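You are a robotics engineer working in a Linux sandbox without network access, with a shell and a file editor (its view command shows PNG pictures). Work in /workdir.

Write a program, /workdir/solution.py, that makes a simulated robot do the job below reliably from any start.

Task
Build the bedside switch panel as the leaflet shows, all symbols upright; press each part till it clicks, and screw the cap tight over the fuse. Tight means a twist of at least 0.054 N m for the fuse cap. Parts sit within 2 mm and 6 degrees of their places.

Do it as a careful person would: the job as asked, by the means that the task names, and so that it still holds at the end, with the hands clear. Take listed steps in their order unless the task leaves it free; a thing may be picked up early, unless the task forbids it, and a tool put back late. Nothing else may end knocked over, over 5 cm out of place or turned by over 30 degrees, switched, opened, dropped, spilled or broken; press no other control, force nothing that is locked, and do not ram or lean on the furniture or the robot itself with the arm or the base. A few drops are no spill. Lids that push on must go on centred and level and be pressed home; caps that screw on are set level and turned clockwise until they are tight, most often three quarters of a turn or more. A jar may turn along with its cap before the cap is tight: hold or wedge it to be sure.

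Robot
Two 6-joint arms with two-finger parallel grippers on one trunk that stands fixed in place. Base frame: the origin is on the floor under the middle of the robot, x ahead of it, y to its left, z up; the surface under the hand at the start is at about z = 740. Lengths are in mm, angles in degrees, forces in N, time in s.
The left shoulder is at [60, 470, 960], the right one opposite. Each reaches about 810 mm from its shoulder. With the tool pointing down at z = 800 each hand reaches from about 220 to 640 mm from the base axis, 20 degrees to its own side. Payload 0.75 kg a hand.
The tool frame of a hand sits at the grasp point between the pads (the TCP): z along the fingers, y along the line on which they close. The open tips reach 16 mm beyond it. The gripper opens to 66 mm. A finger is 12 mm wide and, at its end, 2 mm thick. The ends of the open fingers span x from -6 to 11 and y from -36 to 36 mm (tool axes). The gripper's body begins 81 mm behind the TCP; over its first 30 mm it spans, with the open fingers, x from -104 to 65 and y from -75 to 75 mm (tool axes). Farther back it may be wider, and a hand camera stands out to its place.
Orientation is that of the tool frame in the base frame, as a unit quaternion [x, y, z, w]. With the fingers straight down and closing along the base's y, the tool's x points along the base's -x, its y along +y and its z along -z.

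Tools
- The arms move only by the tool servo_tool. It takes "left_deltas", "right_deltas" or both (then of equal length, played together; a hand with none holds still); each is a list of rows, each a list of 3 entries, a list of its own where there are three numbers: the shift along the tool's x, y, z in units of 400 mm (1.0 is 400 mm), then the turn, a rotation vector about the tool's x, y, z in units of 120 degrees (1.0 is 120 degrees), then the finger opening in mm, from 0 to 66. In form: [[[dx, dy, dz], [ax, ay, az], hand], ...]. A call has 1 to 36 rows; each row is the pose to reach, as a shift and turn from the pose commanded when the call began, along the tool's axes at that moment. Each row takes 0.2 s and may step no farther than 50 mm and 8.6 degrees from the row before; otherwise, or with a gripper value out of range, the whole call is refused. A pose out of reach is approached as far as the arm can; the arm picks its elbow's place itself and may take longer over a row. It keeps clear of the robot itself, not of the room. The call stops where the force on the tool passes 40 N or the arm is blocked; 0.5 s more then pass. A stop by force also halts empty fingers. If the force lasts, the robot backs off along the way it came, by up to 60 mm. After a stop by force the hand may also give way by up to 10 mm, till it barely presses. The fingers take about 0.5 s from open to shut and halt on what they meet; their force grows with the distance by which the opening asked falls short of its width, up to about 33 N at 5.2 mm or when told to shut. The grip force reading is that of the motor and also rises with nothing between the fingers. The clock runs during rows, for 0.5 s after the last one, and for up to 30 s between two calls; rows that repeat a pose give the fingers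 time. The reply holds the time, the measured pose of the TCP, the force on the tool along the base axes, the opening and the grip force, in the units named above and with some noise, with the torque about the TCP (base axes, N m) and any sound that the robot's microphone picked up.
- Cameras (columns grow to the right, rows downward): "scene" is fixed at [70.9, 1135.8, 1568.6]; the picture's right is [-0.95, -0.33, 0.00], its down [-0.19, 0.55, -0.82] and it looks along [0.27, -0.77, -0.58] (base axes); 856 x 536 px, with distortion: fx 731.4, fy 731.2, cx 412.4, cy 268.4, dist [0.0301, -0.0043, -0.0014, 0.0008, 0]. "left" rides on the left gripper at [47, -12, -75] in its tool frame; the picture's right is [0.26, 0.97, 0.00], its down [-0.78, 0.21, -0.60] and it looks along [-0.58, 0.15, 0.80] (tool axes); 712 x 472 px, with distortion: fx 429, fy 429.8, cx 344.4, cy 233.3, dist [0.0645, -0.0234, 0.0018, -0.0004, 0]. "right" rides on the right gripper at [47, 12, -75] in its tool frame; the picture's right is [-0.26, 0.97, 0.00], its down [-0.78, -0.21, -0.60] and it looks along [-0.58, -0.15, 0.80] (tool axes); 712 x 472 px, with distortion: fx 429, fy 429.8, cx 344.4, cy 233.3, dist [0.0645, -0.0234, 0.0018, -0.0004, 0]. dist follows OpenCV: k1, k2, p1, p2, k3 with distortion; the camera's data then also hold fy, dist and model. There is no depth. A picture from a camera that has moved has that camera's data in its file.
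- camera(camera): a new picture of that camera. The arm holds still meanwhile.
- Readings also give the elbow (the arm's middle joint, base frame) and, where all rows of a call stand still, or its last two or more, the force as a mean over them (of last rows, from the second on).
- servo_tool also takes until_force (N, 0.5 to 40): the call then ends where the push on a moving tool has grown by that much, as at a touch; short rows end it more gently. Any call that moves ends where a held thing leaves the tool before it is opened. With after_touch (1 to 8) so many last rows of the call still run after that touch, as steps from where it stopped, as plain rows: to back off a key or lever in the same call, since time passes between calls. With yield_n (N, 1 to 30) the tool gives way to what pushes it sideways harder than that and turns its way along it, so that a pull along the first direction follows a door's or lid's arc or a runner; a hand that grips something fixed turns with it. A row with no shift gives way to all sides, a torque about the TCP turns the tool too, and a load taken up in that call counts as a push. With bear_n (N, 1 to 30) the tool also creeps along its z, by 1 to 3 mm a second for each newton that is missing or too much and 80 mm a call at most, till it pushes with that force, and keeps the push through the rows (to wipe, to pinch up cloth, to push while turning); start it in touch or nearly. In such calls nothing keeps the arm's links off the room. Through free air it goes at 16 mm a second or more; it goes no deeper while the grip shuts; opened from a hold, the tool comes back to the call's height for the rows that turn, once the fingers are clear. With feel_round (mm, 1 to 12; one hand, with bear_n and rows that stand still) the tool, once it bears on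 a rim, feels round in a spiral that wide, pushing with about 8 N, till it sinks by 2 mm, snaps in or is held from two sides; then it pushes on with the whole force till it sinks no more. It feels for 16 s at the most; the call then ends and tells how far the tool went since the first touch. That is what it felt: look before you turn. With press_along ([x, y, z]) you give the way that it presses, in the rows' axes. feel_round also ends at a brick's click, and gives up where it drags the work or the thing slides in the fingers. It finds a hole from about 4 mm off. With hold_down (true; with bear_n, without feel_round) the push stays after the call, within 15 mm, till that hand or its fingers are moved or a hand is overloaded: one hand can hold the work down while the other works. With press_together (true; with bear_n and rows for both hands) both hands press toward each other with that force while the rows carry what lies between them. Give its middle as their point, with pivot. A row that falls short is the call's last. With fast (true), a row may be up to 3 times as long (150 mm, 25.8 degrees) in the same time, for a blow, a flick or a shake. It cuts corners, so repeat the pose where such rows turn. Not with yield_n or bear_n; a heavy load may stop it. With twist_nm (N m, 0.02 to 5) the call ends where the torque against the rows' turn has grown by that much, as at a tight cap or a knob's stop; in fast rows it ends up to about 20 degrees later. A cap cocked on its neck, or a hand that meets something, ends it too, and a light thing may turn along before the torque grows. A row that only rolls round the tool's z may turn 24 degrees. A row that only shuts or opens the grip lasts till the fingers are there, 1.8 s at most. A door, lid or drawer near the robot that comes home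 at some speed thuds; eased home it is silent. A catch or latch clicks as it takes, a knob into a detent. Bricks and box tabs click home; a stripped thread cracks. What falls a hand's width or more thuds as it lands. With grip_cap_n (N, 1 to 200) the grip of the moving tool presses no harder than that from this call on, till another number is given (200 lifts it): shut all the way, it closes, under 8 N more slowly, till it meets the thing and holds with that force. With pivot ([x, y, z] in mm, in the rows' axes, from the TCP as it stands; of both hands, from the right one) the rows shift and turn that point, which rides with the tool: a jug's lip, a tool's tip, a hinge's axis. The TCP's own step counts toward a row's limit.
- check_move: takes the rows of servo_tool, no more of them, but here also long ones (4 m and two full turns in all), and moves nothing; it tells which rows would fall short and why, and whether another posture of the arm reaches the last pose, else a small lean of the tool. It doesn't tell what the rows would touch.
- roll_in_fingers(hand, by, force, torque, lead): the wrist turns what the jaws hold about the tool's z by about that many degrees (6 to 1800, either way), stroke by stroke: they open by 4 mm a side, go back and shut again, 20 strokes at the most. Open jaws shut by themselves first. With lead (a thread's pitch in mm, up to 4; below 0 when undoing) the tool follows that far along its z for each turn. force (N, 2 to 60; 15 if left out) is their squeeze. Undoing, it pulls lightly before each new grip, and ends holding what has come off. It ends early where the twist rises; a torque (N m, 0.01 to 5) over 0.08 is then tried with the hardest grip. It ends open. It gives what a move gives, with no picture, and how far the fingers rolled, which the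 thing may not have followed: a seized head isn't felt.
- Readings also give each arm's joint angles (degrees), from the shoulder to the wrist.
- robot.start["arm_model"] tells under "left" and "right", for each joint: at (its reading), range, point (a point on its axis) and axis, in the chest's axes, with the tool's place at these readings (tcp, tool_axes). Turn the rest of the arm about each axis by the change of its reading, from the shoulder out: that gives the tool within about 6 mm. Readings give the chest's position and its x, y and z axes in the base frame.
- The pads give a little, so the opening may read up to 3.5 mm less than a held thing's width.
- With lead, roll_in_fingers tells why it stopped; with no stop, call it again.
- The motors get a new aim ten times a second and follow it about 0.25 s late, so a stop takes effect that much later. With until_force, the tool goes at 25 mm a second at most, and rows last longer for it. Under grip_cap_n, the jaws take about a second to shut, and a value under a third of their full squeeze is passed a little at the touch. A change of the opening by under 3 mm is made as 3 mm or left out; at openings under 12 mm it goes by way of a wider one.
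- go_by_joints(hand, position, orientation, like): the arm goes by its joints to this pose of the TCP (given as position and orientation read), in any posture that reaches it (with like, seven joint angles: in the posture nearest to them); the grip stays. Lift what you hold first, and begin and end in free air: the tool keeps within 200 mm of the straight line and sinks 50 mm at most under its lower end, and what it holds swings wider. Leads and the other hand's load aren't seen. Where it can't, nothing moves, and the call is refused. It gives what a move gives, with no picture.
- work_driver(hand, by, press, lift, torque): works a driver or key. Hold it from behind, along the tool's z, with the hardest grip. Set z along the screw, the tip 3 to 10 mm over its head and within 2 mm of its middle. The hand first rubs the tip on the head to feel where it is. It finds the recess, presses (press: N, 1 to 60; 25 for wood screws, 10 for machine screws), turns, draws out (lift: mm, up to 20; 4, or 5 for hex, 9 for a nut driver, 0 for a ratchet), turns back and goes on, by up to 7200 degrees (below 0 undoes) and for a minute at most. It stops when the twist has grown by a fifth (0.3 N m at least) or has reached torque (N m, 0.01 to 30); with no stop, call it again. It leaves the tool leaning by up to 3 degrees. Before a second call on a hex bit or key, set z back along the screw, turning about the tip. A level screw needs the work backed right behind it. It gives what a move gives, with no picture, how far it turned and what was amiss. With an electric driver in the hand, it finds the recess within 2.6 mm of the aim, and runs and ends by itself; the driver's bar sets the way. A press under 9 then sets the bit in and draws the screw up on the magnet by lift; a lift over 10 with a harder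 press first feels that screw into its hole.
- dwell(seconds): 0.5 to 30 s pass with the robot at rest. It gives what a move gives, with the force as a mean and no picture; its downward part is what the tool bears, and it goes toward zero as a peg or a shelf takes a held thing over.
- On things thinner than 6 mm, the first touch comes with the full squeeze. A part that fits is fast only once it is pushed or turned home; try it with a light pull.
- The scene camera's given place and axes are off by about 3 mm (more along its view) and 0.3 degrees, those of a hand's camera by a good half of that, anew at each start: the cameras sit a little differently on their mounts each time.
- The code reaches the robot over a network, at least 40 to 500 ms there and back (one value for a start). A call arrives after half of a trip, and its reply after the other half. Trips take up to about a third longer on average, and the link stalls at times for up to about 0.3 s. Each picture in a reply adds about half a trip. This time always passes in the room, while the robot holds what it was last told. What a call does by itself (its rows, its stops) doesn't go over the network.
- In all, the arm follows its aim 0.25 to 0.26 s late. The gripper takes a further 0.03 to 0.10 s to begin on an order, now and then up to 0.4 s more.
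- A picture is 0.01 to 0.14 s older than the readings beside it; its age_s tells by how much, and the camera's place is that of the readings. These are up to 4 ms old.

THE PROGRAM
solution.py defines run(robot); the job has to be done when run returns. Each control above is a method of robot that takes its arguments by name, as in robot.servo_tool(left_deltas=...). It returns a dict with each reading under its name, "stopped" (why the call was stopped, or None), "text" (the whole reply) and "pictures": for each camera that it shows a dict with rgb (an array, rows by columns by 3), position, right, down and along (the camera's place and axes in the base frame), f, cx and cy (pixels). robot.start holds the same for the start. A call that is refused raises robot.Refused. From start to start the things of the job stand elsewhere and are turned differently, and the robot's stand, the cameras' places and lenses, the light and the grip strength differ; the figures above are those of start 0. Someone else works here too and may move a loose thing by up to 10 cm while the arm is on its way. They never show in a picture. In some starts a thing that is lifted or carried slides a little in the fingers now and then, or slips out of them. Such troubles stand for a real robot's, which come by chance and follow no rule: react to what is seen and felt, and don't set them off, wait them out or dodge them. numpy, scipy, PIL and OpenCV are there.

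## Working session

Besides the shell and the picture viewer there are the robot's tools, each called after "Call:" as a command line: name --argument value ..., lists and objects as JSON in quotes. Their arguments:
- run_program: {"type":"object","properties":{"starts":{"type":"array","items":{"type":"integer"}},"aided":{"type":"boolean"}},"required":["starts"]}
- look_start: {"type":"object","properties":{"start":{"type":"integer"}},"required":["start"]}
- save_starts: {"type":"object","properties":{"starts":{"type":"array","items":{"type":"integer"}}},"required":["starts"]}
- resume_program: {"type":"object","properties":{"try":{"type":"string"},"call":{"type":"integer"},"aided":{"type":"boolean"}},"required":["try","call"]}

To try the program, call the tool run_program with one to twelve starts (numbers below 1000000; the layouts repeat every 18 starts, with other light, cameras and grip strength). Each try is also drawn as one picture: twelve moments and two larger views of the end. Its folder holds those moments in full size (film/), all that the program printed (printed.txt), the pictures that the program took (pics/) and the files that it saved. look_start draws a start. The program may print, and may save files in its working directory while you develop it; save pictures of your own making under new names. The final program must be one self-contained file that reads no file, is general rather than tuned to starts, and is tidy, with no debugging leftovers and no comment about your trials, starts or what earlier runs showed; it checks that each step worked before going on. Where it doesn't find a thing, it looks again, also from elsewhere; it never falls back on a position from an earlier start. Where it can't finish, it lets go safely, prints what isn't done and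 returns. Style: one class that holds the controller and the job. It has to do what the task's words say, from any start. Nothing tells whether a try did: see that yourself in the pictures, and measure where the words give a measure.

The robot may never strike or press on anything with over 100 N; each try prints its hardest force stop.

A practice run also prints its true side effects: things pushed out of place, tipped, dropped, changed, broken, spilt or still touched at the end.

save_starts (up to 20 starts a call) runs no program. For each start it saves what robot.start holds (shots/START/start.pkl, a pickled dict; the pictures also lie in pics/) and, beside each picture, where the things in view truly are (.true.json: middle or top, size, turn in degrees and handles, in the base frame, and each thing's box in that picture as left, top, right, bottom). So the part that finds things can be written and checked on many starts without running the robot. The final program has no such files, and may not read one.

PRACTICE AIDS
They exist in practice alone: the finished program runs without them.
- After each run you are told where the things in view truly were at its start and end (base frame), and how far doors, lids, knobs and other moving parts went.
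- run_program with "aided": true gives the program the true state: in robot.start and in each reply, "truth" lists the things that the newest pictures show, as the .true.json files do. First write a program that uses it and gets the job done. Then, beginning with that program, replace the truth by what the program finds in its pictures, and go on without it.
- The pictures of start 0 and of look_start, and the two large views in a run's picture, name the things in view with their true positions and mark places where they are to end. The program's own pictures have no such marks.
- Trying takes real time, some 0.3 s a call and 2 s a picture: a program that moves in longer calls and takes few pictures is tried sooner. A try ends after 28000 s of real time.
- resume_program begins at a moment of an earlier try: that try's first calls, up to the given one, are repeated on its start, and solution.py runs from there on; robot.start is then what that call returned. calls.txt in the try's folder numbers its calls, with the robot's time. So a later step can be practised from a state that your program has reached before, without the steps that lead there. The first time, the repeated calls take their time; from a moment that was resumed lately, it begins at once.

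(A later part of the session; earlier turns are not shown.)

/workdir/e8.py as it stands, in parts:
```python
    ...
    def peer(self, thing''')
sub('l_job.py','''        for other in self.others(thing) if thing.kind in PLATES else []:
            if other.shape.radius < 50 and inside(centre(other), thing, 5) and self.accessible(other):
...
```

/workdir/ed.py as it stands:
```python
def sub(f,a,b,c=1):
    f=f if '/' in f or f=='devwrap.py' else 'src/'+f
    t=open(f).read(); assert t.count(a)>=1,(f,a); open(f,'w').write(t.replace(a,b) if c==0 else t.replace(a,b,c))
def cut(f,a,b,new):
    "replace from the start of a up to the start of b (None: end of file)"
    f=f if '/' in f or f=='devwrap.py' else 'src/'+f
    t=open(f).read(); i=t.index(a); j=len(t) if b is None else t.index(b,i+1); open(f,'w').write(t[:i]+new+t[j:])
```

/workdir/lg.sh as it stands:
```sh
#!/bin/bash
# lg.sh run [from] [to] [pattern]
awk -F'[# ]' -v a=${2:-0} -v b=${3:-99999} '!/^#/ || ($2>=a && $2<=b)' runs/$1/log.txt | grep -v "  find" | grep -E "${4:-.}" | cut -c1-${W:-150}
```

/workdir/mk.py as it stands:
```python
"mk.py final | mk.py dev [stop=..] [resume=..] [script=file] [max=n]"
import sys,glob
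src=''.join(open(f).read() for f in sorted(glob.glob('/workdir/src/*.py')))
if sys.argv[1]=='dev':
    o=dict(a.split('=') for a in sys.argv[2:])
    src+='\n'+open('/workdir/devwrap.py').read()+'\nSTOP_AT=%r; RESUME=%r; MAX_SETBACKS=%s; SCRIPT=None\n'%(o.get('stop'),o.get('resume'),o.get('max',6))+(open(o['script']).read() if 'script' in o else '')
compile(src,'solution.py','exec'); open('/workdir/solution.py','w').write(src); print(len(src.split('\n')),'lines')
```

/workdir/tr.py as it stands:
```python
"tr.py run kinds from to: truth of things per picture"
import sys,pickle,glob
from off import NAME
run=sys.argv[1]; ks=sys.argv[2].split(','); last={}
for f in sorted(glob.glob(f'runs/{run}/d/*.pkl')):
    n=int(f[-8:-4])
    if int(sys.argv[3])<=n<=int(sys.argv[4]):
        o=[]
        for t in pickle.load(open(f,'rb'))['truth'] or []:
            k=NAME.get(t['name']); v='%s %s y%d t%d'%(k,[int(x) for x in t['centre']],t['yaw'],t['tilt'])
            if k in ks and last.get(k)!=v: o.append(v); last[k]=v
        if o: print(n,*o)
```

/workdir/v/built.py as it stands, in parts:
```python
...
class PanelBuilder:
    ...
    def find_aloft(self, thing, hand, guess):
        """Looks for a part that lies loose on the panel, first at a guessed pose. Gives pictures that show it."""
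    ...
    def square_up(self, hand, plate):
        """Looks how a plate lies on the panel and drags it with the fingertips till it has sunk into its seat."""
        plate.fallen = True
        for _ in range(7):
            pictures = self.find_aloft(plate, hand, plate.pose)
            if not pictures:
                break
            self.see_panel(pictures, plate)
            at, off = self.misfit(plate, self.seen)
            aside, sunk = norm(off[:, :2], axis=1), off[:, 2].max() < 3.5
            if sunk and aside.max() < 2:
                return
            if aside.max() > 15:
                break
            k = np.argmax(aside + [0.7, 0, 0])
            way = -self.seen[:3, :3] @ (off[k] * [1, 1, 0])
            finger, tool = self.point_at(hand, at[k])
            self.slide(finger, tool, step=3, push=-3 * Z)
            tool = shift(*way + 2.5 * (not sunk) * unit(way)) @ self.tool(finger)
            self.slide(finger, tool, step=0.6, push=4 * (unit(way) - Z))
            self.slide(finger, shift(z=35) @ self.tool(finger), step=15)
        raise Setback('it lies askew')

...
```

```bash
cd /workdir; cat src/k_handle.py
```

```text
    # ------------------------------------------------------------ handling

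    def observe(self, thing, pictures):
        """Updates a thing's pose from pictures taken near it. False if it isn't there."""
        if thing.kind == 'fuse' and not thing.fallen:
            return self.observe(self.block, pictures) and self.find_fuse(pictures)
        fit = self.fit_near(thing, pictures, thing.pose)
        enough = 0.68 if thing.shape.radius > 50 else 1 if not thing.checked else 0.52 if thing.kind in ROUND else 0.6
        share = fit.share * (fit.count > 20)
        if share > enough:
            thing.pose = fit.pose
        else:
            found = self.find(thing, pictures, square(centre(thing), 20 + thing.shape.radius / 5), thing.fallen)
            rival = self.fit_near(thing, pictures, thing.pose).share + 0.15 if found else 0
            if thing.kind in MODULES and share > max(0.62, rival):
                thing.pose = fit.pose  # a module all right, but of another colour or in a glare
            elif not found:
                return False
        self.clutter[spread(stamp([thing]), 12) > 0] = 0
        thing.checked = True
        for picture in reversed(pictures):
            if thing.kind not in MARKS or self.read_face(thing, picture):
                break
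        return True

    def nearer_hand(self, point):
        return min(SIDE, key=lambda hand: norm(point - shoulder(hand)) + 300 * bool(self.arms[hand].held))

    def inspect(self, thing, hand=None, turns=((-35, -10), (35, -20))):
        """Looks at a thing from near by."""
        pictures = self.views(hand or self.nearer_hand(centre(thing)), centre(thing), 150 + thing.shape.radius, turns)
        return bool(pictures) and self.observe(thing, pictures)

    def track_down(self, thing, pictures, region):
        """Looks from near by at the places that pictures suggest for a thing. False if it is at none of them."""
        if thing.kind == 'fuse' and not thing.fallen:
            return self.find(thing, pictures, region) and self.inspect(thing)
        tried = []
        for _, pose in self.trials(thing, pictures, region, thing.fallen, 0.5):
            if len(tried) < 4 and all(apart(pose, other)[0] > 25 for other in tried):
                tried.append(pose)
                thing.pose, thing.known, thing.checked = pose, False, False
                if self.inspect(thing) and thing.pose is not None:
                    return True
        thing.pose = None
        return False

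    def find_aloft(self, thing, hand, guess):
        """Looks for a part that lies loose on the panel, first at a guessed pose. Gives pictures that show it."""
        pictures = self.views(hand, centre(self.panel) + 25 * Z, 260, ((-50, -10), (50, -10), (0, 0)))
        for stage in ('guess', 'search') if pictures else ():
            poses = [guess]
            if stage == 'search':
                region = square(centre(self.panel), 100 + thing.shape.radius / 2)
                poses = [pose for _, pose in self.search(thing, pictures, region, odd=True, aloft=True)[:12]]
            fits = [self.fit(thing, pictures, FREE, pose, [self.panel], reach=10) for pose in poses]
            fits = [self.fit(thing, pictures, FREE, fit.pose, [self.panel]) for fit in fits]
            for fit in sorted(fits, key=lambda fit: -fit.share):
                twin = thing.kind not in PLATES and overlap(Record(shape=thing.shape, pose=fit.pose), self.panel)
                if fit.count > 60 and fit.share > 0.6 and not twin:
                    thing.pose, thing.checked, thing.known = fit.pose, True, False
                    return pictures
        return []

    def relocate(self, thing):
        """Looks for a thing round where it last was, on the panel if it has fallen, then all over the table."""
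        last, thing.pose, thing.checked = thing.pose, None, False
        if last is not None:
            point = np.r_[last[:2, 3], TABLE + 15]
            pictures = self.views(self.nearer_hand(point), point, 300, ((-45, -15), (0, -25), (45, -15)))
            if self.track_down(thing, pictures, square(point, 150)):
                return
        if thing.fallen and self.find_aloft(thing, self.nearer_hand(centre(self.panel)), self.panel.pose @ thing.seat):
            return
        for skew in (25, -25):
            pictures = self.survey('left', skew) + self.survey('right', skew)
            if thing.kind in MODULES:
                self.share_out(pictures)
            if thing.pose is not None and self.inspect(thing) and thing.pose is not None \
                    or self.track_down(thing, pictures, AREA):
                return
        thing.pose = None
        raise Setback('it is nowhere to be seen')

    def take_stock(self, pictures):
        """Finds all the things anew in pictures of the whole table."""
        for thing in self.things:
            if thing.kind in SMALL:
                thing.pose, thing.known, thing.checked = None, False, False
        for thing in (self.panel, self.part('frame'), self.part('cover')):
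            if not self.observe(thing, pictures):
                self.relocate(thing)
        self.find(self.part('fuse'), pictures, AREA)
        self.share_out(pictures)
        for kind in ('knob', 'cap'):
            self.find(self.part(kind), pictures, AREA)
        self.carve(pictures)

    def peer(self, thing, hand, tool):
        """Takes the hand to where it sees what it is about to grip."""
        target = tool[:3, 3] + 12 * tool[:3, 2]
        poses = np.array([shift(*target) @ shift(*-tool[:3, 3]) @ tool @ shift(x=back, z=-away)
                          for away in (72, 90, 110, 135) for back in (12, -5)])
        fine = np.isfinite(self.effort(hand, poses, 66, self.terrain(), 8))
        self.travel(hand, poses[fine.argmax()] if fine.any() else shift(z=55) @ tool, 66)
        return self.snap(hand)

    def take(self, thing, choose):
        """Grips a thing as a plan has it, after a last look. Gives the plan."""
        plan, confirmed = choose(), False
        for _ in range(6):
            hand, tool, last = plan.hand, thing.pose @ plan.grip, centre(thing)
            if not self.observe(thing, [self.peer(thing, hand, tool)]) and not confirmed:
                self.relocate(thing)
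                plan, confirmed = choose(), norm(centre(thing) - last) < 6
                continue
            if thing.pose is None:
                self.relocate(thing)
            if any(np.greater(apart(tool, thing.pose @ plan.grip), (5, 4))):
                plan = choose()
            if thing.kind in MARKS and not thing.known and (plan.spot is None or thing.kind in ROUND):
                self.inspect(thing, hand, [(angle + self.random.uniform(-15, 15), 15) for angle in (-60, 0, 60)])
                if thing.pose is None:
                    self.relocate(thing)
                plan = choose()
                continue
            distance, angle = apart(tool, thing.pose @ plan.grip)
            if plan.hand == hand and distance < 25 and angle < 32:
                break
        else:
            raise Setback('it could not be made out')
        arm, landed = self.arms[hand], True
        for aside in (0, -3, 3)[:3 if thing.kind in PLATES else 1]:  # a finger may land on a thin bar
            tool = thing.pose @ plan.grip @ shift(x=aside)
            if landed:
                self.settle(hand, shift(z=14) @ tool @ shift(z=-14), 1.2, 3, opening=min(plan.width + 15, 66))
                landed = not self.settle(hand, tool, 1.0, 3, step=6)
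        if not landed and abs(self.fingers(hand, 0) - plan.width + 1) < 3.5:
            arm.held, arm.hold, arm.grip = thing, arm.width, inv(thing.pose) @ self.tool(hand)
            arm.grip = arm.grip @ shift(y=(inv(arm.grip) @ plan.grip)[1, 3])
            return plan
        self.release(hand, plan.width + 15)
        thing.checked = False
        raise Setback('the fingers missed it')

    def release(self, hand, opening=None, lift=45):
        """Opens the fingers and lifts the hand."""
        arm = self.arms[hand]
        arm.held = None
        self.fingers(hand, min(66, arm.width + 12 if opening is None else opening))
        self.slide(hand, shift(z=lift) @ self.tool(hand), step=15)

    def bands(self, pose, picture):
        """From 0 to 2: how well the fuse's look speaks for a pose. Its body and its top are lighter than its caps."""
        camera = self.camera(picture)
        side = 2.5 * unit((inv(pose) @ camera)[:3, 3] * [1, 1, 0])
        pixels = project(picture, camera, apply(pose, np.array([side + 3.5 * Z, side + 6.5 * Z, side + 23 * Z, 25 * Z])))
        foot, body, head, top = np.log(sample(blur(picture.rgb[..., 2], 1.5), pixels[None])[0] + 6)
        return np.clip((body - foot) / 0.3, 0, 1) + np.clip((top - head) / 0.6, 0, 1)

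    def check_hold(self, hand):
        """Looks how the held part sits in the fingers. Gives the picture."""
        arm, picture = self.arms[hand], self.snap(hand)
        thing, pads = arm.held, arm.grip @ shift(z=12)

        def slipped(freedom, reach, *slips):
            return [self.fit(thing, [picture], freedom, thing.pose @ pads @ shift(x, 0, z) @ turn('y', angle) @ inv(pads),
                             reach=reach, joint=pads) for x, z, angle in product(*slips)]

        def merit(fit):
            distance, angle = apart(fit.pose @ pads, thing.pose @ pads)
            return fit.share + 0.3 * self.bands(fit.pose, picture) - distance ** 2 / 200 - angle / 500

        if thing.kind == 'fuse':
            top = project(picture, self.camera(picture), apply(thing.pose, 25 * Z))[0]
            cv2.circle(picture.mask, tuple(np.int32(top)), 22, 1, -1)  # it shows between the fingers
            fit = max(slipped(PINCHED, 3.5, np.arange(-3, 4, 1.5), [0], range(-24, 25, 6)), key=merit)
        else:
            fits = slipped(HELD, 7, [0], [0], [0])
            if fits[0].share < 0.6:
                fits += slipped(HELD, 5, (-4, 0, 4), (0, 4), range(-24, 25, 12))
            fit = max(fits, key=lambda fit: fit.share)
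        if fit.share > 0.45 and fit.count > 20:
            thing.pose, arm.grip = fit.pose, inv(fit.pose) @ self.tool(hand)
        return picture

    def put(self, hand, pose):
        """Sets the held part down at a pose on the table."""
        arm = self.arms[hand]
        thing = arm.held
        self.travel(hand, shift(z=22) @ pose @ arm.grip)
        self.check_hold(hand)
        tool = pose @ arm.grip
        tool[2, 3] += max(0, 0.5 - lowest(tool, finger_points(arm.width), stamp([])))
        self.settle(hand, shift(z=6) @ tool, 1.5, 2, step=10)
        self.slide(hand, tool, step=3)
        thing.pose = shift(*(self.tool(hand) - tool)[:2, 3]) @ pose
        self.release(hand)

    def put_away(self, hand):
        """Sets the held part down wherever that can be done with the grip that it has."""
        arm = self.arms[hand]
        terrain = self.terrain(arm.held)
        poses, drawback = self.places(arm.held, terrain)
        ways = Record(poses=arm.grip[None], widths=np.array([arm.width]))
        cost = self.grip_efforts(arm.held, ways, poses, terrain)[list(SIDE).index(hand), :, 0] + drawback
        below = shift(z=-lowest(arm.held.pose, foot_points(arm.held.shape), terrain.heights)) @ arm.held.pose
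        self.put(hand, poses[cost.argmin()] if np.isfinite(cost).any() else below)

    def set_aside(self, thing, spared):
        """Puts a part elsewhere on the table, away from where a thing is and the panel is to be."""
        room = [Record(shape=HALO, pose=shift(*centre(spared)[:2], TABLE))]
        room += [] if self.berth is None else [Record(shape=BULK, pose=self.berth)]
        self.unload(thing)
        plan = self.take(thing, lambda: self.plan(thing, room))
        self.put(plan.hand, plan.spot)

    def unload(self, thing):
        """Sets aside what lies on a plate or in its windows."""
        for other in self.others(thing) if thing.kind in PLATES else []:
            if other.kind in SMALL + ROUND and inside(centre(other), thing, 5) and self.accessible(other):
                self.set_aside(other, thing)

    def make_room(self, thing):
        """Looks more closely round a part for which no grip is free, and if need be sets a neighbour aside."""
        pictures = self.views(self.nearer_hand(centre(thing)), centre(thing), 220, ((-60, -10), (0, 10), (60, -10)))
        if not pictures or not self.observe(thing, pictures):
            self.relocate(thing)
        self.carve(pictures)
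        neighbour = self.hindrance(thing)
        if neighbour:
            self.set_aside(neighbour, thing)

    def plan_drag(self):
        """The grip on a wall of the base from which a straight pull, which lets it swing, ends nearest to its berth."""
        ways, terrain = grips('base'), self.terrain(self.panel)
        points = ways.poses[:, :3, 3] * [1, 1, 0]
        way = [np.tile(self.panel.pose, (len(points), 1, 1))]
        pull = (apply(self.berth, points) - apply(self.panel.pose, points)) / 24
        for _ in range(24):
            lever = np.einsum('nij,nj->ni', way[-1][:, :3, :3], points)
            swing = np.degrees(np.cross(lever, pull)[:, 2] / (BASE_SWING ** 2 + norm(lever, axis=1) ** 2))
            way.append(shift(*pull.T) @ way[-1] @ shift(*points.T) @ turn('z', swing) @ shift(*-points.T))
        way = np.array(way)
        tools = way @ ways.poses
        cost = apart(way[-1], self.berth)[1] / 5 + 0.1 * self.crossings(way[::4], terrain.heights > 0).sum(0)
        cost = cost + [self.effort(hand, tools[::12], 19, terrain).sum(0) for hand in SIDE] - self.poised(tools[0])
        side, index = np.unravel_index(cost.argmin(), cost.shape)
        if not np.isfinite(cost.min()):
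            raise Setback('no hand reaches the base')
        return Record(hand=list(SIDE)[side], grip=ways.poses[index], width=4, spot=way[1:, index])

    def in_lane(self, plan):
        """Marks the lane of a pull and gives the small parts in it."""
        poses = *plan.spot[::2], *line(plan.spot[-1], self.berth, 15, 5)
        lane = spread(stamp([Record(shape=self.panel.shape, pose=pose) for pose in poses]), 12) > 0
        self.lane |= lane
        return [thing for thing in self.others(None) if thing.kind in SMALL and lane[stamp([thing]) > 0].any()]

    def clear_lane(self):
        """Sets aside the small parts that the base would run into or put out of reach."""
        bulk, doubts = [Record(shape=BULK, pose=self.berth)], 2
        for _ in 2 * self.parts:
            plan = self.plan_drag()
            due = self.in_lane(plan) + [t for t in self.others(None) if t.kind in SMALL and not self.accessible(t, bulk)]
            due.sort(key=lambda thing: -abs(centre(thing)[1]))
            moves = [(thing, self.panel) for thing in due if self.accessible(thing)] \
                or [(other, thing) for thing in due if self.setbacks < 6 and (other := self.hindrance(thing))]
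            if moves:
                self.set_aside(*moves[0])
            elif doubts and self.strays(plan.hand):
                doubts -= 1
                self.take_stock(self.survey(plan.hand) + self.survey(self.other(plan.hand)))
            else:
                break

    def plan_free_drag(self):
        """A pull with nothing in its lane; only in the end one that nudges a part which cannot be taken."""
        plan = self.plan_drag()
        for thing in self.in_lane(plan):
            self.blocked = None if self.accessible(thing) else thing
            if self.setbacks < 4 or not self.blocked:
                raise Setback(f'the {thing.kind} lies in its way')
        self.blocked = None
        return plan

    def bring_base(self):
        """Pulls the base to where both hands can work on it."""
        for thing in (self.panel, *self.parts):
            if thing.pose is None:
                self.relocate(thing)
        hand = 'right'
        for _ in range(7):
            self.berth, self.lane[:] = self.choose_berth(), False
            if np.subtract(*self.berth_efforts(np.array([self.panel.pose, self.berth]))) < 1.5:
                break
            self.clear_lane()
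            plan = self.take(self.panel, self.plan_free_drag)
            hand, grip = plan.hand, self.arms[plan.hand].grip
            self.follow(hand, self.angles(hand, plan.spot @ grip))
            self.settle(hand, plan.spot[-1] @ grip, 3, 2)
            self.panel.pose, self.panel.checked = plan.spot[-1], False
            self.release(hand)
            if not self.inspect(self.panel, hand):
                self.relocate(self.panel)
        else:
            raise Setback('it does not come to its place')
        pictures = [picture for hand in (hand, self.other(hand)) for distance, angle, lean in PANEL_VIEWS
                    for picture in self.views(hand, centre(self.panel), distance, [(angle, lean)])]
        good, share = self.calibrate_by(pictures, [self.panel])
        if share < 0.6:
            raise Setback('the pictures of it do not agree')
        self.keep(good)
        self.berth, self.moored, self.lane[:] = None, True, False
```

```bash
cd /workdir; W=170 ./lg.sh 067_start15 180 366 | grep -v "slide push" | head -120
```

```text
#184   drag left [34.1 -72.0 53.2] -> [380.0 59.9 0.0] y-90.1 t0.0
#184 ==== take knob real 583 sim 372
#184   plan knob right lean 41 q [41.0 58.0 64.0 15.0 19.0 -18.0] -> [535.0 -110.0 0.0] y40.0 t0.0 7.0s
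#186   observe knob True 0.61/93 [571.3 14.3 0.0] y1.6 t0.0 known moved 29.4 15.5 | true knob d=[0.3 -4.7 0.5] y147 t0 z740.0
#186   plan knob right lean 49 q [39.0 63.0 58.0 51.0 18.0 -60.0] -> [535.0 -125.0 0.0] y80.0 t0.0 6.9s
#188   observe knob False 0.48/92 [571.3 14.3 0.0] y56.0 t0.0 known moved 0.0 0.0 | true knob d=[0.3 -4.7 0.5] y147 t0 z740.0
#199   observe knob True 0.63/160 [572.4 15.5 0.0] y6.7 t0.0 known moved 0.7 2.4 | true knob d=[1.4 -3.5 0.5] y147 t0 z740.0
#199 !! SETBACK <run_path>.Setback: there is no way to take it
#205   observe knob True 0.72/186 [572.7 15.7 -0.0] y-24.1 t0.0 known moved 0.3 3.8 | true knob d=[1.7 -3.3 0.5] y147 t0 z740.0
#205   hindrance of knob None
#205 berth [380.0 45.0 0.0] y-90.0 t0.0
#205   drag left [39.0 -72.0 54.0] -> [379.9 45.2 0.0] y-89.9 t0.0
#205   hindrance of knob None
#205   hindrance of knob None
#209   strays False
#209 ==== take base real 671 sim 436
#209   drag left [39.0 -72.0 54.0] -> [379.9 45.2 0.0] y-89.9 t0.0
#209 !! SETBACK <run_path>.Setback: the knob lies in its way
#215   observe knob True 0.69/194 [572.7 15.7 -0.0] y-23.2 t0.0 known moved 0.1 0.8 | true knob d=[1.7 -3.3 0.5] y147 t0 z740.0
#215   hindrance of knob None
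#215 berth [380.0 45.0 0.0] y-90.0 t0.0
#215   drag left [39.0 -72.0 54.0] -> [379.9 45.2 0.0] y-89.9 t0.0
#215   hindrance of knob None
#215   hindrance of knob None
#219   strays False
#219 ==== take base real 695 sim 454
#219   drag left [39.0 -72.0 54.0] -> [379.9 45.2 0.0] y-89.9 t0.0
#219 !! SETBACK <run_path>.Setback: the knob lies in its way
#225   observe knob True 0.68/186 [572.6 16.0 -0.0] y-22.5 t0.0 known moved 0.3 0.8 | true knob d=[1.6 -3.0 0.5] y147 t0 z740.0
#225   hindrance of knob None
#225 berth [380.0 45.0 0.0] y-90.0 t0.0
#225   drag left [39.0 -72.0 54.0] -> [379.9 45.2 0.0] y-89.9 t0.0
#225   hindrance of knob None
#225   hindrance of knob None
#229   strays False
#229 ==== take base real 721 sim 474
#229   drag left [39.0 -72.0 54.0] -> [379.9 45.2 0.0] y-89.9 t0.0
#229 !! SETBACK <run_path>.Setback: the knob lies in its way
#235   observe knob True 0.73/188 [572.7 15.9 -0.0] y-23.4 t0.0 known moved 0.2 1.0 | true knob d=[1.7 -3.1 0.5] y147 t0 z740.0
#235   hindrance of knob None
#235 berth [380.0 45.0 0.0] y-90.0 t0.0
#235   drag left [39.0 -72.0 54.0] -> [379.9 45.2 0.0] y-89.9 t0.0
#235   hindrance of knob None
#235   hindrance of knob None
#239   strays False
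#239 ==== take base real 745 sim 493
#239   drag left [39.0 -72.0 54.0] -> [379.9 45.2 0.0] y-89.9 t0.0
#241   observe base True 0.87/126 [572.1 146.3 0.0] y-87.7 t0.0  moved 0.3 0.0 | true base d=[1.6 -3.7 0.0] y-87 t0 z740.0
#254   observe base True 0.83/445 [381.0 51.8 0.0] y-89.7 t0.0  moved 6.7 0.2 | true base d=[1.5 -3.2 0.0] y-89 t0 z740.0
#254 berth [380.0 45.0 0.0] y-90.0 t0.0
#271 calibrate 5 share 1.00 ['[381.1 51.6 0.0] y-89.7 t0.0']
#271 ==== frame real 809 sim 547
#271   plan frame left lean 0 q [10.0 45.0 79.0 -2.0 55.0 25.0] -> None 0.1s
#274   observe frame True 0.80/325 [550.3 380.8 0.0] y-165.7 t0.0  moved 0.5 0.1 | true frame d=[3.3 -3.2 0.5] y-166 t0 z740.0
#280 ==== insert frame real 824 sim 566
#282   hold frame w 28.3 0.79/199 [-0.7 0.4 -2.3 0.0 2.7 -1.2] | true frame d=[2.2 -2.5 0.0] y-91 t3 z800.0
#282   aim 0.36/26 panel moved [-0.1 -2.2 -0.3 -0.0 -0.0 0.3]
#284   aim 0.19/81 panel moved [-1.7 -0.6 -0.2 -0.0 0.0 0.3]
#284 !! SETBACK <run_path>.Setback: the panel is not as it was
#333   observe base True 0.90/533 [371.4 29.7 -0.0] y-93.3 t0.0  moved 0.4 0.1 | true base d=[1.9 -3.3 -0.0] y-93 t0 z740.0
#336   hold frame w 28.3 0.77/201 [0.3 -0.6 -0.3 -0.0 0.0 0.4] | true frame d=[3.2 -2.9 0.7] y21 t0 z761.0
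#340 berth [425.0 30.0 0.0] y-93.3 t0.0
#358 calibrate 6 share 1.00 ['[371.5 29.8 0.0] y-93.3 t0.0']
#358 ==== take frame real 1031 sim 707
#358   plan frame left lean 12 q [16.0 45.0 81.0 -12.0 44.0 43.0] -> None 0.0s
#360   observe frame True 0.80/386 [594.9 355.0 0.0] y20.2 t0.0  moved 0.4 0.2 | true frame d=[3.9 -3.0 0.5] y20 t0 z740.0
#366 ==== insert frame real 1044 sim 722
```

```bash
cd /workdir; python3 tr.py 067_start15 base,frame,knob 254 335 | head -50; W=170 ./lg.sh 067_start15 815 832;  W=170 ./lg.sh 067_start15 955 1057
```

```text
254 base [379, 55, 766] y-89 t0 frame [547, 384, 745] y-166 t0 knob [557, -14, 747] y-155 t0
#816   observe cap True 0.61/77 [474.5 -261.1 0.0] y-95.5 t0.0 known moved 1.3 4.5 | true cap d=[1.5 -3.1 0.5] y37 t0 z740.0
#816   plan cap right lean 0 q [26.0 40.0 90.0 2.0 52.0 67.0] -> None 0.2s
#820 ==== insert cap real 1900 sim 1423
#822   hold cap w 16.1 0.66/64 [-0.3 -1.0 -1.7 -1.4 -0.9 0.4] | true cap d=[1.8 -2.5 -0.9] y-108 t0 z834.0
#822   aim 0.76/308 panel moved [0.4 -0.1 0.2 -0.2 -0.2 0.1]
#823     slide push 0.0 miss [1.2 -0.9 0.1] F [-5.9 -9.4 -0.2] w 16.1
#824     slide push 0.0 miss [1.1 0.5 2.2] F [-5.5 -9.0 0.0] w 16.1
#825     slide push 0.0 miss [0.7 1.3 0.9] F [5.2 7.8 -1.6] w 16.1
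#826     slide push 0.0 miss [0.6 0.7 -0.0] F [0.9 1.8 3.0] w 16.1
#827     slide push 0.0 miss [-0.3 -0.8 -0.1] F [-0.9 -1.9 -0.6] w 16.1
#828     slide push 0.0 miss [1.3 0.8 0.1] F [1.9 2.1 0.9] w 16.1
#829    STOPPED stopped in row 3 (right hand): the force on the tool passed its limit at 40 N (the readings are from after the stop); the commanded pose is now the me
#829     slide push 0.0 miss [-0.1 0.2 -0.3] F [-1.7 -0.9 -0.2] w 16.1
#829 ==== turn cap real 1924 sim 1437
#956     slide push 2.0 miss [-0.2 0.0 -0.1] F [1.5 1.3 8.7] w 0.0
#957     slide push 2.0 miss [-0.3 -0.0 -0.1] F [6.7 9.4 -1.5] w 0.0
#958     slide push 7.0 miss [-0.1 0.2 -0.1] F [4.8 6.0 2.7] w 0.0
#959     slide push 12.0 miss [-0.0 0.2 -0.1] F [-4.0 -5.8 13.7] w 0.0
#961    press_on [56.2 -35.0 87.3] gap -0.1 12 0
#961 ==== knob real 2209 sim 1602
#961 !! SETBACK <run_path>.Setback: there is no way to take it
#968   observe knob True 0.73/277 [558.6 -16.7 -0.0] y1.0 t0.0 known moved 35.5 18.3 | true knob d=[1.6 -2.7 0.5] y-155 t0 z740.0
#968   hindrance of knob None
#968 ==== take knob real 2232 sim 1621
#968 !! SETBACK <run_path>.Setback: there is no way to take it
#975   observe knob True 0.68/277 [558.5 -17.5 -0.0] y-37.5 t0.0 known moved 0.8 0.7 | true knob d=[1.5 -3.5 0.5] y-155 t0 z740.0
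#975   hindrance of knob None
#975 ==== take knob real 2257 sim 1643
#975   plan knob right lean 41 q [34.0 63.0 53.0 45.0 40.0 -70.0] -> [520.0 -185.0 0.0] y-40.0 t0.0 6.2s
#977   observe knob True 0.65/92 [558.3 -19.1 -0.0] y-43.8 t0.0 known moved 1.6 2.0 | true knob d=[1.3 -5.1 0.5] y-155 t0 z740.0
#983   hold knob w 22.1 0.79/77 [2.5 0.3 -0.8 0.9 -2.0 1.9] | true knob d=[2.0 -4.2 0.6] y-147 t2 z761.0
#985     slide push 0.0 miss [-0.4 0.7 0.2] F [-6.5 -2.7 4.4] w 22.1
#987 ==== take knob real 2283 sim 1664
#987   plan knob right lean 12 q [32.0 46.0 79.0 -2.0 45.0 14.0] -> None 0.1s
#989   observe knob True 0.62/92 [519.7 -183.5 0.0] y-49.2 t0.0 known moved 0.8 9.2 | true knob d=[0.7 -3.5 0.5] y-149 t0 z740.0
#989   plan knob right lean 12 q [31.0 46.0 79.0 2.0 45.0 -1.0] -> None 0.1s
#994 ==== insert knob real 2291 sim 1673
#996   hold knob w 22.6 0.71/77 [0.7 1.2 0.1 -0.0 -2.0 -0.9] | true knob d=[1.4 -3.1 0.4] y-123 t0 z832.0
#996   aim 0.80/287 panel moved [0.5 0.2 0.5 0.2 -0.1 -0.0]
#997     slide push 0.0 miss [2.5 0.7 1.6] F [8.3 9.0 -1.7] w 22.6
#998     slide push 0.0 miss [0.2 0.8 0.5] F [7.5 10.2 -1.6] w 22.6
#999     slide push 0.0 miss [0.3 -0.1 -1.0] F [4.5 6.1 -1.5] w 22.6
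#1000     slide push 0.0 miss [0.8 -0.2 -0.0] F [1.5 1.0 2.3] w 22.6
#1001     slide push 0.0 miss [0.4 0.7 -0.0] F [-1.1 -1.3 2.8] w 22.6
#1002     slide push 2.0 miss [-0.0 -0.3 0.8] F [-6.5 -7.4 5.6] w 22.6
#1003     slide push 7.0 miss [0.3 -0.1 0.6] F [-4.9 -7.1 13.4] w 22.6
#1004     slide push 12.0 miss [0.5 -0.1 0.4] F [-4.9 -7.9 17.0] w 22.6
#1005     slide push 17.0 miss [0.6 0.1 0.5] F [1.5 0.7 21.4] w 22.6
#1006     slide push 22.0 miss [0.6 -0.1 0.5] F [-2.8 -3.3 23.7] w 22.6
#1013     slide push 2.0 miss [-0.1 0.3 1.1] F [0.7 2.6 9.2] w 0.0
#1014     slide push 2.0 miss [-0.2 0.2 1.2] F [1.8 3.3 -1.6] w 0.0
#1015     slide push 7.0 miss [0.1 0.1 1.2] F [8.2 10.3 4.9] w 0.0
#1016     slide push 12.0 miss [-0.0 0.1 1.2] F [-5.5 -5.7 8.1] w 0.0
#1017     slide push 17.0 miss [0.3 0.1 1.0] F [-7.4 -10.4 20.8] w 0.0
#1018     slide push 22.0 miss [0.3 0.1 1.0] F [-0.7 -1.0 22.9] w 0.0
#1019     slide push 27.0 miss [0.3 0.0 0.9] F [6.3 7.6 24.9] w 0.0
#1020     heard: snap
#1020     slide push 32.0 miss [0.1 0.0 -0.2] F [-0.6 -0.9 33.1] w 0.0
#1021     heard: pop
#1022    press_on [45.0 35.0 83.6] gap -0.2 13 1
#1022 ==== pressing what is loose real 2342 sim 1704
#1025     slide push 2.0 miss [-0.6 -1.3 -0.3] F [1.3 0.7 11.2] w 0.0
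#1026     slide push 2.0 miss [-0.3 -0.4 -0.2] F [-7.4 -10.6 0.9] w 0.0
#1027     slide push 7.0 miss [0.3 0.1 -0.2] F [6.7 7.6 3.4] w 0.0
#1028     slide push 12.0 miss [0.2 0.1 -0.2] F [5.9 8.5 10.2] w 0.0
#1029     slide push 17.0 miss [0.6 -0.1 -0.2] F [2.5 2.5 22.9] w 0.0
#1030     slide push 22.0 miss [0.6 -0.1 -0.1] F [-7.1 -8.4 24.3] w 0.0
#1031     slide push 27.0 miss [0.6 -0.2 -0.1] F [5.6 7.5 24.6] w 0.0
#1032     slide push 32.0 miss [0.6 -0.2 -0.2] F [5.7 7.0 30.2] w 0.0
#1033     slide push 37.0 miss [0.6 -0.2 -0.1] F [-5.2 -6.3 36.9] w 0.0
#1034    STOPPED stopped in row 1 (right hand): the force on the tool passed its limit at 41 N (the readings are from after the stop); the commanded pose is now the me
#1034     slide push 42.0 miss [0.9 -0.1 -0.1] F [3.6 4.1 2.6] w 0.0
#1035    press_on [45.0 35.0 83.6] gap -0.1 13 1
#1038     slide push 2.0 miss [-0.4 -0.5 -0.3] F [-3.1 -3.1 6.8] w 0.0
#1039     slide push 2.0 miss [0.6 0.4 -0.1] F [6.5 9.0 -0.8] w 0.0
#1040     slide push 15.0 miss [0.7 0.5 -0.1] F [4.2 5.9 9.0] w 0.0
#1041     slide push 28.0 miss [0.7 0.2 -0.1] F [0.7 1.5 18.1] w 0.0
#1042    STOPPED stopped in row 1 (right hand): the force on the tool passed its limit at 40 N (the readings are from after the stop); the commanded pose is now the me
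#1042     slide push 41.0 miss [0.8 0.6 -0.1] F [3.6 3.0 3.4] w 0.0
#1043    press_on [45.0 35.0 83.6] gap -0.1 13 1
#1048     slide push 2.0 miss [0.3 1.6 0.6] F [0.6 -0.5 11.7] w 0.0
#1049     slide push 2.0 miss [0.2 1.3 0.6] F [-5.1 9.9 6.2] w 0.0
#1050     heard: snap
#1050     slide push 7.0 miss [0.1 1.0 0.7] F [-0.9 1.4 15.9] w 0.0
#1052    press_on [0.0 0.0 63.2] gap 0.7 14 1
#1052 ==== clearing the hands real 2396 sim 1742
#1055 FINAL ['fuse unseen']
#1057 ==== end real 2407 sim 1756
#1057 cpu 307 rss 617
#1057 ==== end real 2408 sim 1756Traceback (most recent call last):
  File "/workdir/tr.py", line 10, in <module>
    k=NAME.get(t['name']); v='%s %s y%d t%d'%(k,[int(x) for x in t['centre']],t['yaw'],t['tilt'])
                                                                              ~^^^^^^^
KeyError: 'yaw'
```

```bash
cd /workdir; ls runs/067_start15 | head -30; cat tr.py; cat devwrap.py | head -120
```

```text
calls.txt
ck_0.pkl
ck_1022.pkl
ck_1052.pkl
ck_1057.pkl
ck_109.pkl
ck_122.pkl
ck_135.pkl
ck_149.pkl
ck_163.pkl
ck_184.pkl
ck_209.pkl
ck_219.pkl
ck_229.pkl
ck_239.pkl
ck_271.pkl
ck_280.pkl
ck_358.pkl
ck_366.pkl
ck_382.pkl
ck_394.pkl
ck_407.pkl
ck_413.pkl
ck_429.pkl
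ck_435.pkl
ck_463.pkl
ck_476.pkl
ck_488.pkl
ck_495.pkl
ck_511.pkl
"tr.py run kinds from to: truth of things per picture"
import sys,pickle,glob
from off import NAME
run=sys.argv[1]; ks=sys.argv[2].split(','); last={}
for f in sorted(glob.glob(f'runs/{run}/d/*.pkl')):
    n=int(f[-8:-4])
    if int(sys.argv[3])<=n<=int(sys.argv[4]):
        o=[]
        for t in pickle.load(open(f,'rb'))['truth'] or []:
            k=NAME.get(t['name']); v='%s %s y%d t%d'%(k,[int(x) for x in t['centre']],t['yaw'],t['tilt'])
            if k in ks and last.get(k)!=v: o.append(v); last[k]=v
        if o: print(n,*o)
"development wrapper: logging, truth comparison, checkpoints"
import sys,os,pickle,time,copy,traceback
sys.path.insert(0,'/workdir')
np.set_printoptions(suppress=True,linewidth=220,formatter={'float':'{:.1f}'.format})
NAME={'switch panel base':'base','grid frame':'frame','cover plate':'cover','fuse block':'block','light switch':'light','lamp switch':'lamp','cooling switch':'cooling','privacy switch':'privacy','housekeeping switch':'housekeeping','charger module':'charger','socket module':'socket','fuse holder':'holder','fan regulator':'regulator','regulator knob':'knob','fuse cap':'cap','fuse':'fuse'}
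SLIDES=4
class Stop(Exception): pass
class Spy:
    def __init__(s,robot): s.r=robot; s.start=robot.start; s.n=0; s.truth=None; s.wait=0; s.Refused=robot.Refused
    def __getattr__(s,name):
        def call(**k):
            s.n+=1; t=time.time(); r=getattr(s.r,name)(**k); s.wait+=time.time()-t
            if name=='camera': s.truth=r.get('truth'); s.shot=r['pictures'][k['camera']]
            if r.get('stopped'): LOG('   STOPPED',r['stopped'][:150])
            for l in r['text'].split('\n'):
                if l.startswith('heard') or 'out of reach' in l: LOG('   ',l[:160])
            return r
        return call
FLOG=open('log.txt','w')
def LOG(*a): print('#%d'%SPY.n,*a,file=FLOG,flush=True)
def tp(p): return '%s y%.1f t%.1f'%(p[:3,3]-[0,0,740],heading(p) if abs(p[2,2])>.5 else np.degrees(np.arctan2(-p[1,2],-p[0,2])),np.degrees(np.arccos(np.clip(p[2,2],-1,1)))) if p is not None else None
def small(t): return Record(**{k:v for k,v in vars(t).items() if k!='shape'})
class Dev(PanelBuilder):
    def save(s,tag):
        if getattr(s,'saved',None)==SPY.n and tag!='end': return
        s.saved=SPY.n
        pickle.dump({k:v for k,v in vars(s).items() if k not in('robot',)},open('ck_%d.pkl'%SPY.n,'wb')); LOG('====',tag,'real %.0f sim %.0f'%(time.time()-T0,s.reply['time_s']))
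    def snap(s,hand):
        p=super().snap(hand); p.n=SPY.n; sh=SPY.shot
        os.makedirs('d',exist_ok=True); cv2.imwrite('d/%04d.png'%SPY.n,sh['rgb'][...,::-1])
        pickle.dump(dict(hand=hand,shot={k:v for k,v in sh.items() if k!='rgb'},arms=copy.deepcopy({h:Record(**{k:(v if k!='held' else v and [t is v for t in s.things].index(True)) for k,v in vars(a).items()}) for h,a in s.arms.items()}),things=[small(t) for t in s.things],truth=SPY.truth),open('d/%04d.pkl'%SPY.n,'wb'))
        return p
    def tr(s,t):
        if not SPY.truth or t.pose is None: return ''
        l=[x for x in SPY.truth if x['name'] in NAME]
        if not l: return ''
        x=min(l,key=lambda x:norm(x['centre']-centre(t))+10*(NAME[x['name']]!=t.kind)); return '| true %s d=%s y%d t%d z%s'%(NAME[x['name']],centre(t)-x['centre'],x['yaw'],x['tilt'],x['foot_top_z'][0])
    def fit_near(s,*a,**k):
        f=super().fit_near(*a,**k); s.fits=getattr(s,'fits',[])+[f]; return f
    def plan_drag(s):
        p=super().plan_drag(); LOG('  drag',p.hand,p.grip[:3,3],'->',tp(p.spot[-1])); return p
    def fit(s,*a,**k):
        s.lastfit=f=super().fit(*a,**k); return f
    def calibrate_by(s,pictures,things,rough=False):
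        r=super().calibrate_by(pictures,things,rough); LOG('calibrate',len(r[0]),'share %.2f'%r[1],[tp(t.pose) for t in things]); return r
    def find(s,t,pictures,region,odd=False):
        r=super().find(t,pictures,region,odd); LOG('  find',t.kind,r,tp(t.pose)); return r
    def observe(s,t,pictures):
        b=t.pose; s.fits=[]; r=super().observe(t,pictures); s.lastfit=max(s.fits,key=lambda f:f.share) if s.fits else s.lastfit; LOG('  observe',t.kind,r,'%.2f/%d'%(s.lastfit.share,s.lastfit.count),tp(t.pose),'known' if t.known else '','moved %.1f %.1f'%apart(b,t.pose) if t.pose is not None else '',s.tr(t)); return r
    def plan(s,t,aside=()):
        t0=time.time(); p=super().plan(t,aside); LOG('  plan',t.kind,p.hand,'lean %.0f'%np.degrees(np.arccos(np.clip(-(t.pose@p.grip)[2,2],-1,1))),'q',s.angles(p.hand,t.pose@p.grip).round(),'->',tp(p.spot),'%.1fs'%(time.time()-t0)); return p
    def strays(s,hand):
        r=super().strays(hand); LOG('  strays',r); return r
    def hindrance(s,t):
        r=super().hindrance(t); LOG('  hindrance of',t.kind,r and r.kind); return r
    def choose_berth(s):
        b=super().choose_berth(); LOG('berth',tp(b)); return b
    def check_hold(s,hand):
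        a=s.arms[hand]; g=a.grip; p=super().check_hold(hand); LOG('  hold',a.held.kind,'w',a.width,'%.2f/%d'%(s.lastfit.share,s.lastfit.count),to_vector(inv(g)@a.grip),s.tr(a.held)); return p
    def see_panel(s,picture,part):
        b=s.panel.pose
        try: return super().see_panel(picture,part)
        finally: LOG('  aim','%.2f/%d'%(s.lastfit.share,s.lastfit.count),'panel moved',to_vector(inv(b)@s.lastfit.pose))
    def find_aloft(s,t,hand,guess):
        t0=time.time(); r=super().find_aloft(t,hand,guess); LOG('  aloft',t.kind,bool(r),'%.2f/%d'%(s.lastfit.share,s.lastfit.count),'off',to_vector(inv(s.panel.pose@t.seat)@t.pose) if r else '',s.tr(t)); return r
    def fingers(s,hand,*a,**k):
        r=super().fingers(hand,*a,**k)
        if SLIDES>4: LOG('    fingers',r)
        return r
    def wiggle(s,hand,pose,down,across):
        r=super().wiggle(hand,pose,down,across); LOG('    wiggle',across,'miss',s.miss(hand,pose),'F',s.arms[hand].force); return r
    def press_on(s,hand,point,*a):
        r=super().press_on(hand,point,*a); LOG('   press_on',point,'gap %.1f'%r,s.snaps,s.pops); return r
    def turn_cap(s,hand,*a):
        s.save('turn cap'); s.tw=[]; r=super().turn_cap(hand,*a); LOG('   turned',r,' '.join('%d'%round(100*x) for x in s.tw)); s.tw=None; return r
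    def take_cap_anew(s,hand,way):
        w=s.arms[hand].width; tw,s.tw=getattr(s,'tw',None),None; r=super().take_cap_anew(hand,way); s.tw=tw
        LOG('   regrip w %.1f -> %.1f q6 %.0f'%(w,s.arms[hand].width,s.arms[hand].q[5]),s.tr(s.part('cap'))); return r
    def follow(s,hand,*a,**k):
        r=super().follow(hand,*a,**k)
        if getattr(s,'tw',None) is not None: s.tw.append(s.arms[hand].twist)
        return r
    def check_fuse(s,hand):
        try: super().check_fuse(hand)
        finally: LOG('  check fuse',s.tr(s.part('fuse')))
    def insert(s,t,hand):
        s.save('insert '+t.kind); return super().insert(t,hand)
    def retire(s):
        if all(t.fitted for t in s.parts):
            s.views('right',centre(s.panel),260,[(0,-10)]); LOG('FINAL',verdict(SPY.truth))
        super().retire()
    def slide(s,hand,pose,*a,**k):
        r=super().slide(hand,pose,*a,**k); arm=s.arms[hand]
        if k.get('step',25)<=SLIDES: LOG('    slide push',norm(k.get('push',0)),'miss',((s.tool(hand)-pose)@[0,0,TIP,1])[:3],'F',arm.force,'w',arm.width)
        return r
    def attempt(s,what,step,*a,**k):
        s.save(what)
        if what==STOP_AT: raise Stop()
        return super().attempt(what,step,*a,**k)
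    def take(s,t,choose):
        s.save('take '+t.kind); return super().take(t,choose)
    def report(s,what,setback):
        LOG('!! SETBACK',traceback.format_exc().split('\n')[-2]); s.nset=getattr(s,'nset',0)+1; print(what,setback)
        if isinstance(setback,Stop): raise setback
        if not isinstance(setback,Setback): LOG(traceback.format_exc()[-900:])
        if s.nset>MAX_SETBACKS: raise Stop()
def verdict(truth):
    if not truth: return ''
    b=[x for x in truth if x['name']=='switch panel base']
    if not b: return 'no base'
    P=shift(*b[0]['centre'][:2],TABLE)@turn('z',b[0]['yaw']); out=[]
    for k,seat in LEAFLET:
        c=apply(P@seat,SHAPES[k].middle)[0]; l=[x for x in truth if NAME.get(x['name'])==k]
        if not l: out.append(k+' unseen'); continue
        x=min(l,key=lambda x:norm(x['centre']-c)); d=x['centre']-c; dy=wrap(x['yaw']-b[0]['yaw'])
        if norm(d[:2])>2.5 or abs(d[2])>1.3 or x['tilt']>3 or (k not in ROUND+('cover',) and abs(dy)>4): out.append('%s %s %d'%(k,d,dy))
    return out
def refresh(J):
    seats={id(t):s for t,(k,s) in zip(J.parts,LEAFLET)}
    for t in J.things[1:]: t.shape=SHAPES[t.kind]; t.seat=seats.get(id(t))
```

```bash
cd /workdir; sed -i "s/k=NAME.get(t\['name'\]); v=/k=NAME.get(t['name'])\n            if k is None: continue\n            v=/" tr.py; python3 tr.py 067_start15 base,frame,fuse,cap 254 335 | head -50;  python3 tr.py 067_start15 fuse,cap 770 1060 | head -30; ls runs/067_start15 | grep -v ck_; tail -30 runs/067_start15/printed.txt
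```

```text
254 base [379, 55, 766] y-89 t0 frame [547, 384, 745] y-166 t0
256 fuse [409, -204, 756] y-93 t0 cap [414, -268, 749] y90 t88
282 base [369, 33, 766] y-93 t0 frame [376, 54, 811] y-91 t3
284 frame [374, -4, 880] y-91 t3
287 frame [312, 521, 973] y180 t2
289 frame [311, 521, 973] y180 t2
294 frame [242, 4, 961] y164 t3
296 frame [452, 61, 941] y150 t13
298 frame [498, 191, 960] y165 t2
300 frame [286, 111, 974] y179 t7
302 frame [293, 230, 971] y-165 t7
304 frame [505, 310, 960] y-165 t2
306 frame [293, 359, 971] y-166 t7
308 frame [294, 492, 971] y-166 t7
310 frame [508, 450, 959] y-151 t3
313 frame [314, 521, 977] y179 t2
317 frame [313, 521, 977] y179 t2
331 frame [312, 521, 977] y179 t2
777 fuse [409, -204, 756] y-93 t0 cap [414, -268, 749] y90 t88
786 fuse [328, -22, 836] y-91 t0
799 fuse [330, -23, 811] y-87 t0
810 cap [474, -259, 772] y37 t1
816 cap [473, -258, 749] y37 t0
822 cap [329, -24, 843] y-108 t0
853 fuse [329, -27, 811] y-86 t0 cap [329, -26, 821] y-13 t0
889 cap [329, -27, 819] y58 t0
925 fuse [329, -28, 811] y-86 t0 cap [329, -27, 818] y139 t0
941 fuse [330, -28, 811] y-86 t0 cap [329, -28, 818] y71 t0
calls.txt
d
film
film.png
log.txt
pics
printed.txt
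solution.py
base there is no way to take it
base the knob lies in its way
base the knob lies in its way
base the knob lies in its way
frame the panel is not as it was
knob there is no way to take it
knob there is no way to take it
The panel is built.
```

```bash
cd /workdir; python3 - <<'E'
from ed import *
sub('l_job',"""        for _ in range(7):
            pictures = self.find_aloft(plate, hand, plate.pose)""","""        for drags in range(7):
            pictures = self.find_aloft(plate, hand, plate.pose)""")
sub('l_job',"""            if sunk and aside.max() < 2:
""","""            if sunk and aside.max() < 2 + 0.8 * drags:  # little of the base shows under a plate
""")
E
python3 mk.py dev max=14; awk 'length>120{print FILENAME": "FNR": "length}' src/*.py
```

```text
2146 lines
src/b_shapes.py: 48: 122
src/b_shapes.py: 96: 121
src/c_optics.py: 12: 126
src/c_optics.py: 92: 121
src/e_look.py: 18: 121
src/h_search.py: 68: 132
src/h_search.py: 75: 121
src/h_search.py: 86: 122
src/k_handle.py: 157: 121
src/k_handle.py: 167: 122
src/k_handle.py: 265: 121Traceback (most recent call last):
  File "<stdin>", line 2, in <module>
  File "/workdir/ed.py", line 3, in sub
    t=open(f).read(); assert t.count(a)>=1,(f,a); open(f,'w').write(t.replace(a,b) if c==0 else t.replace(a,b,c))
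      ~~~~^^^
FileNotFoundError: [Errno 2] No such file or directory: 'src/l_job'
```

```bash
cd /workdir; python3 - <<'E'
from ed import *
sub('l_job.py',"""        for _ in range(7):
            pictures = self.find_aloft(plate, hand, plate.pose)""","""        for drags in range(7):
            pictures = self.find_aloft(plate, hand, plate.pose)""")
sub('l_job.py',"""            if sunk and aside.max() < 2:
""","""            if sunk and aside.max() < 2 + 0.8 * drags:  # little of the base shows under a plate
""")
E
python3 mk.py dev max=14; grep -n "0.8 \* drags" solution.py
```

```text
2146 lines
1773:            if sunk and aside.max() < 2 + 0.8 * drags:  # little of the base shows under a plate
```

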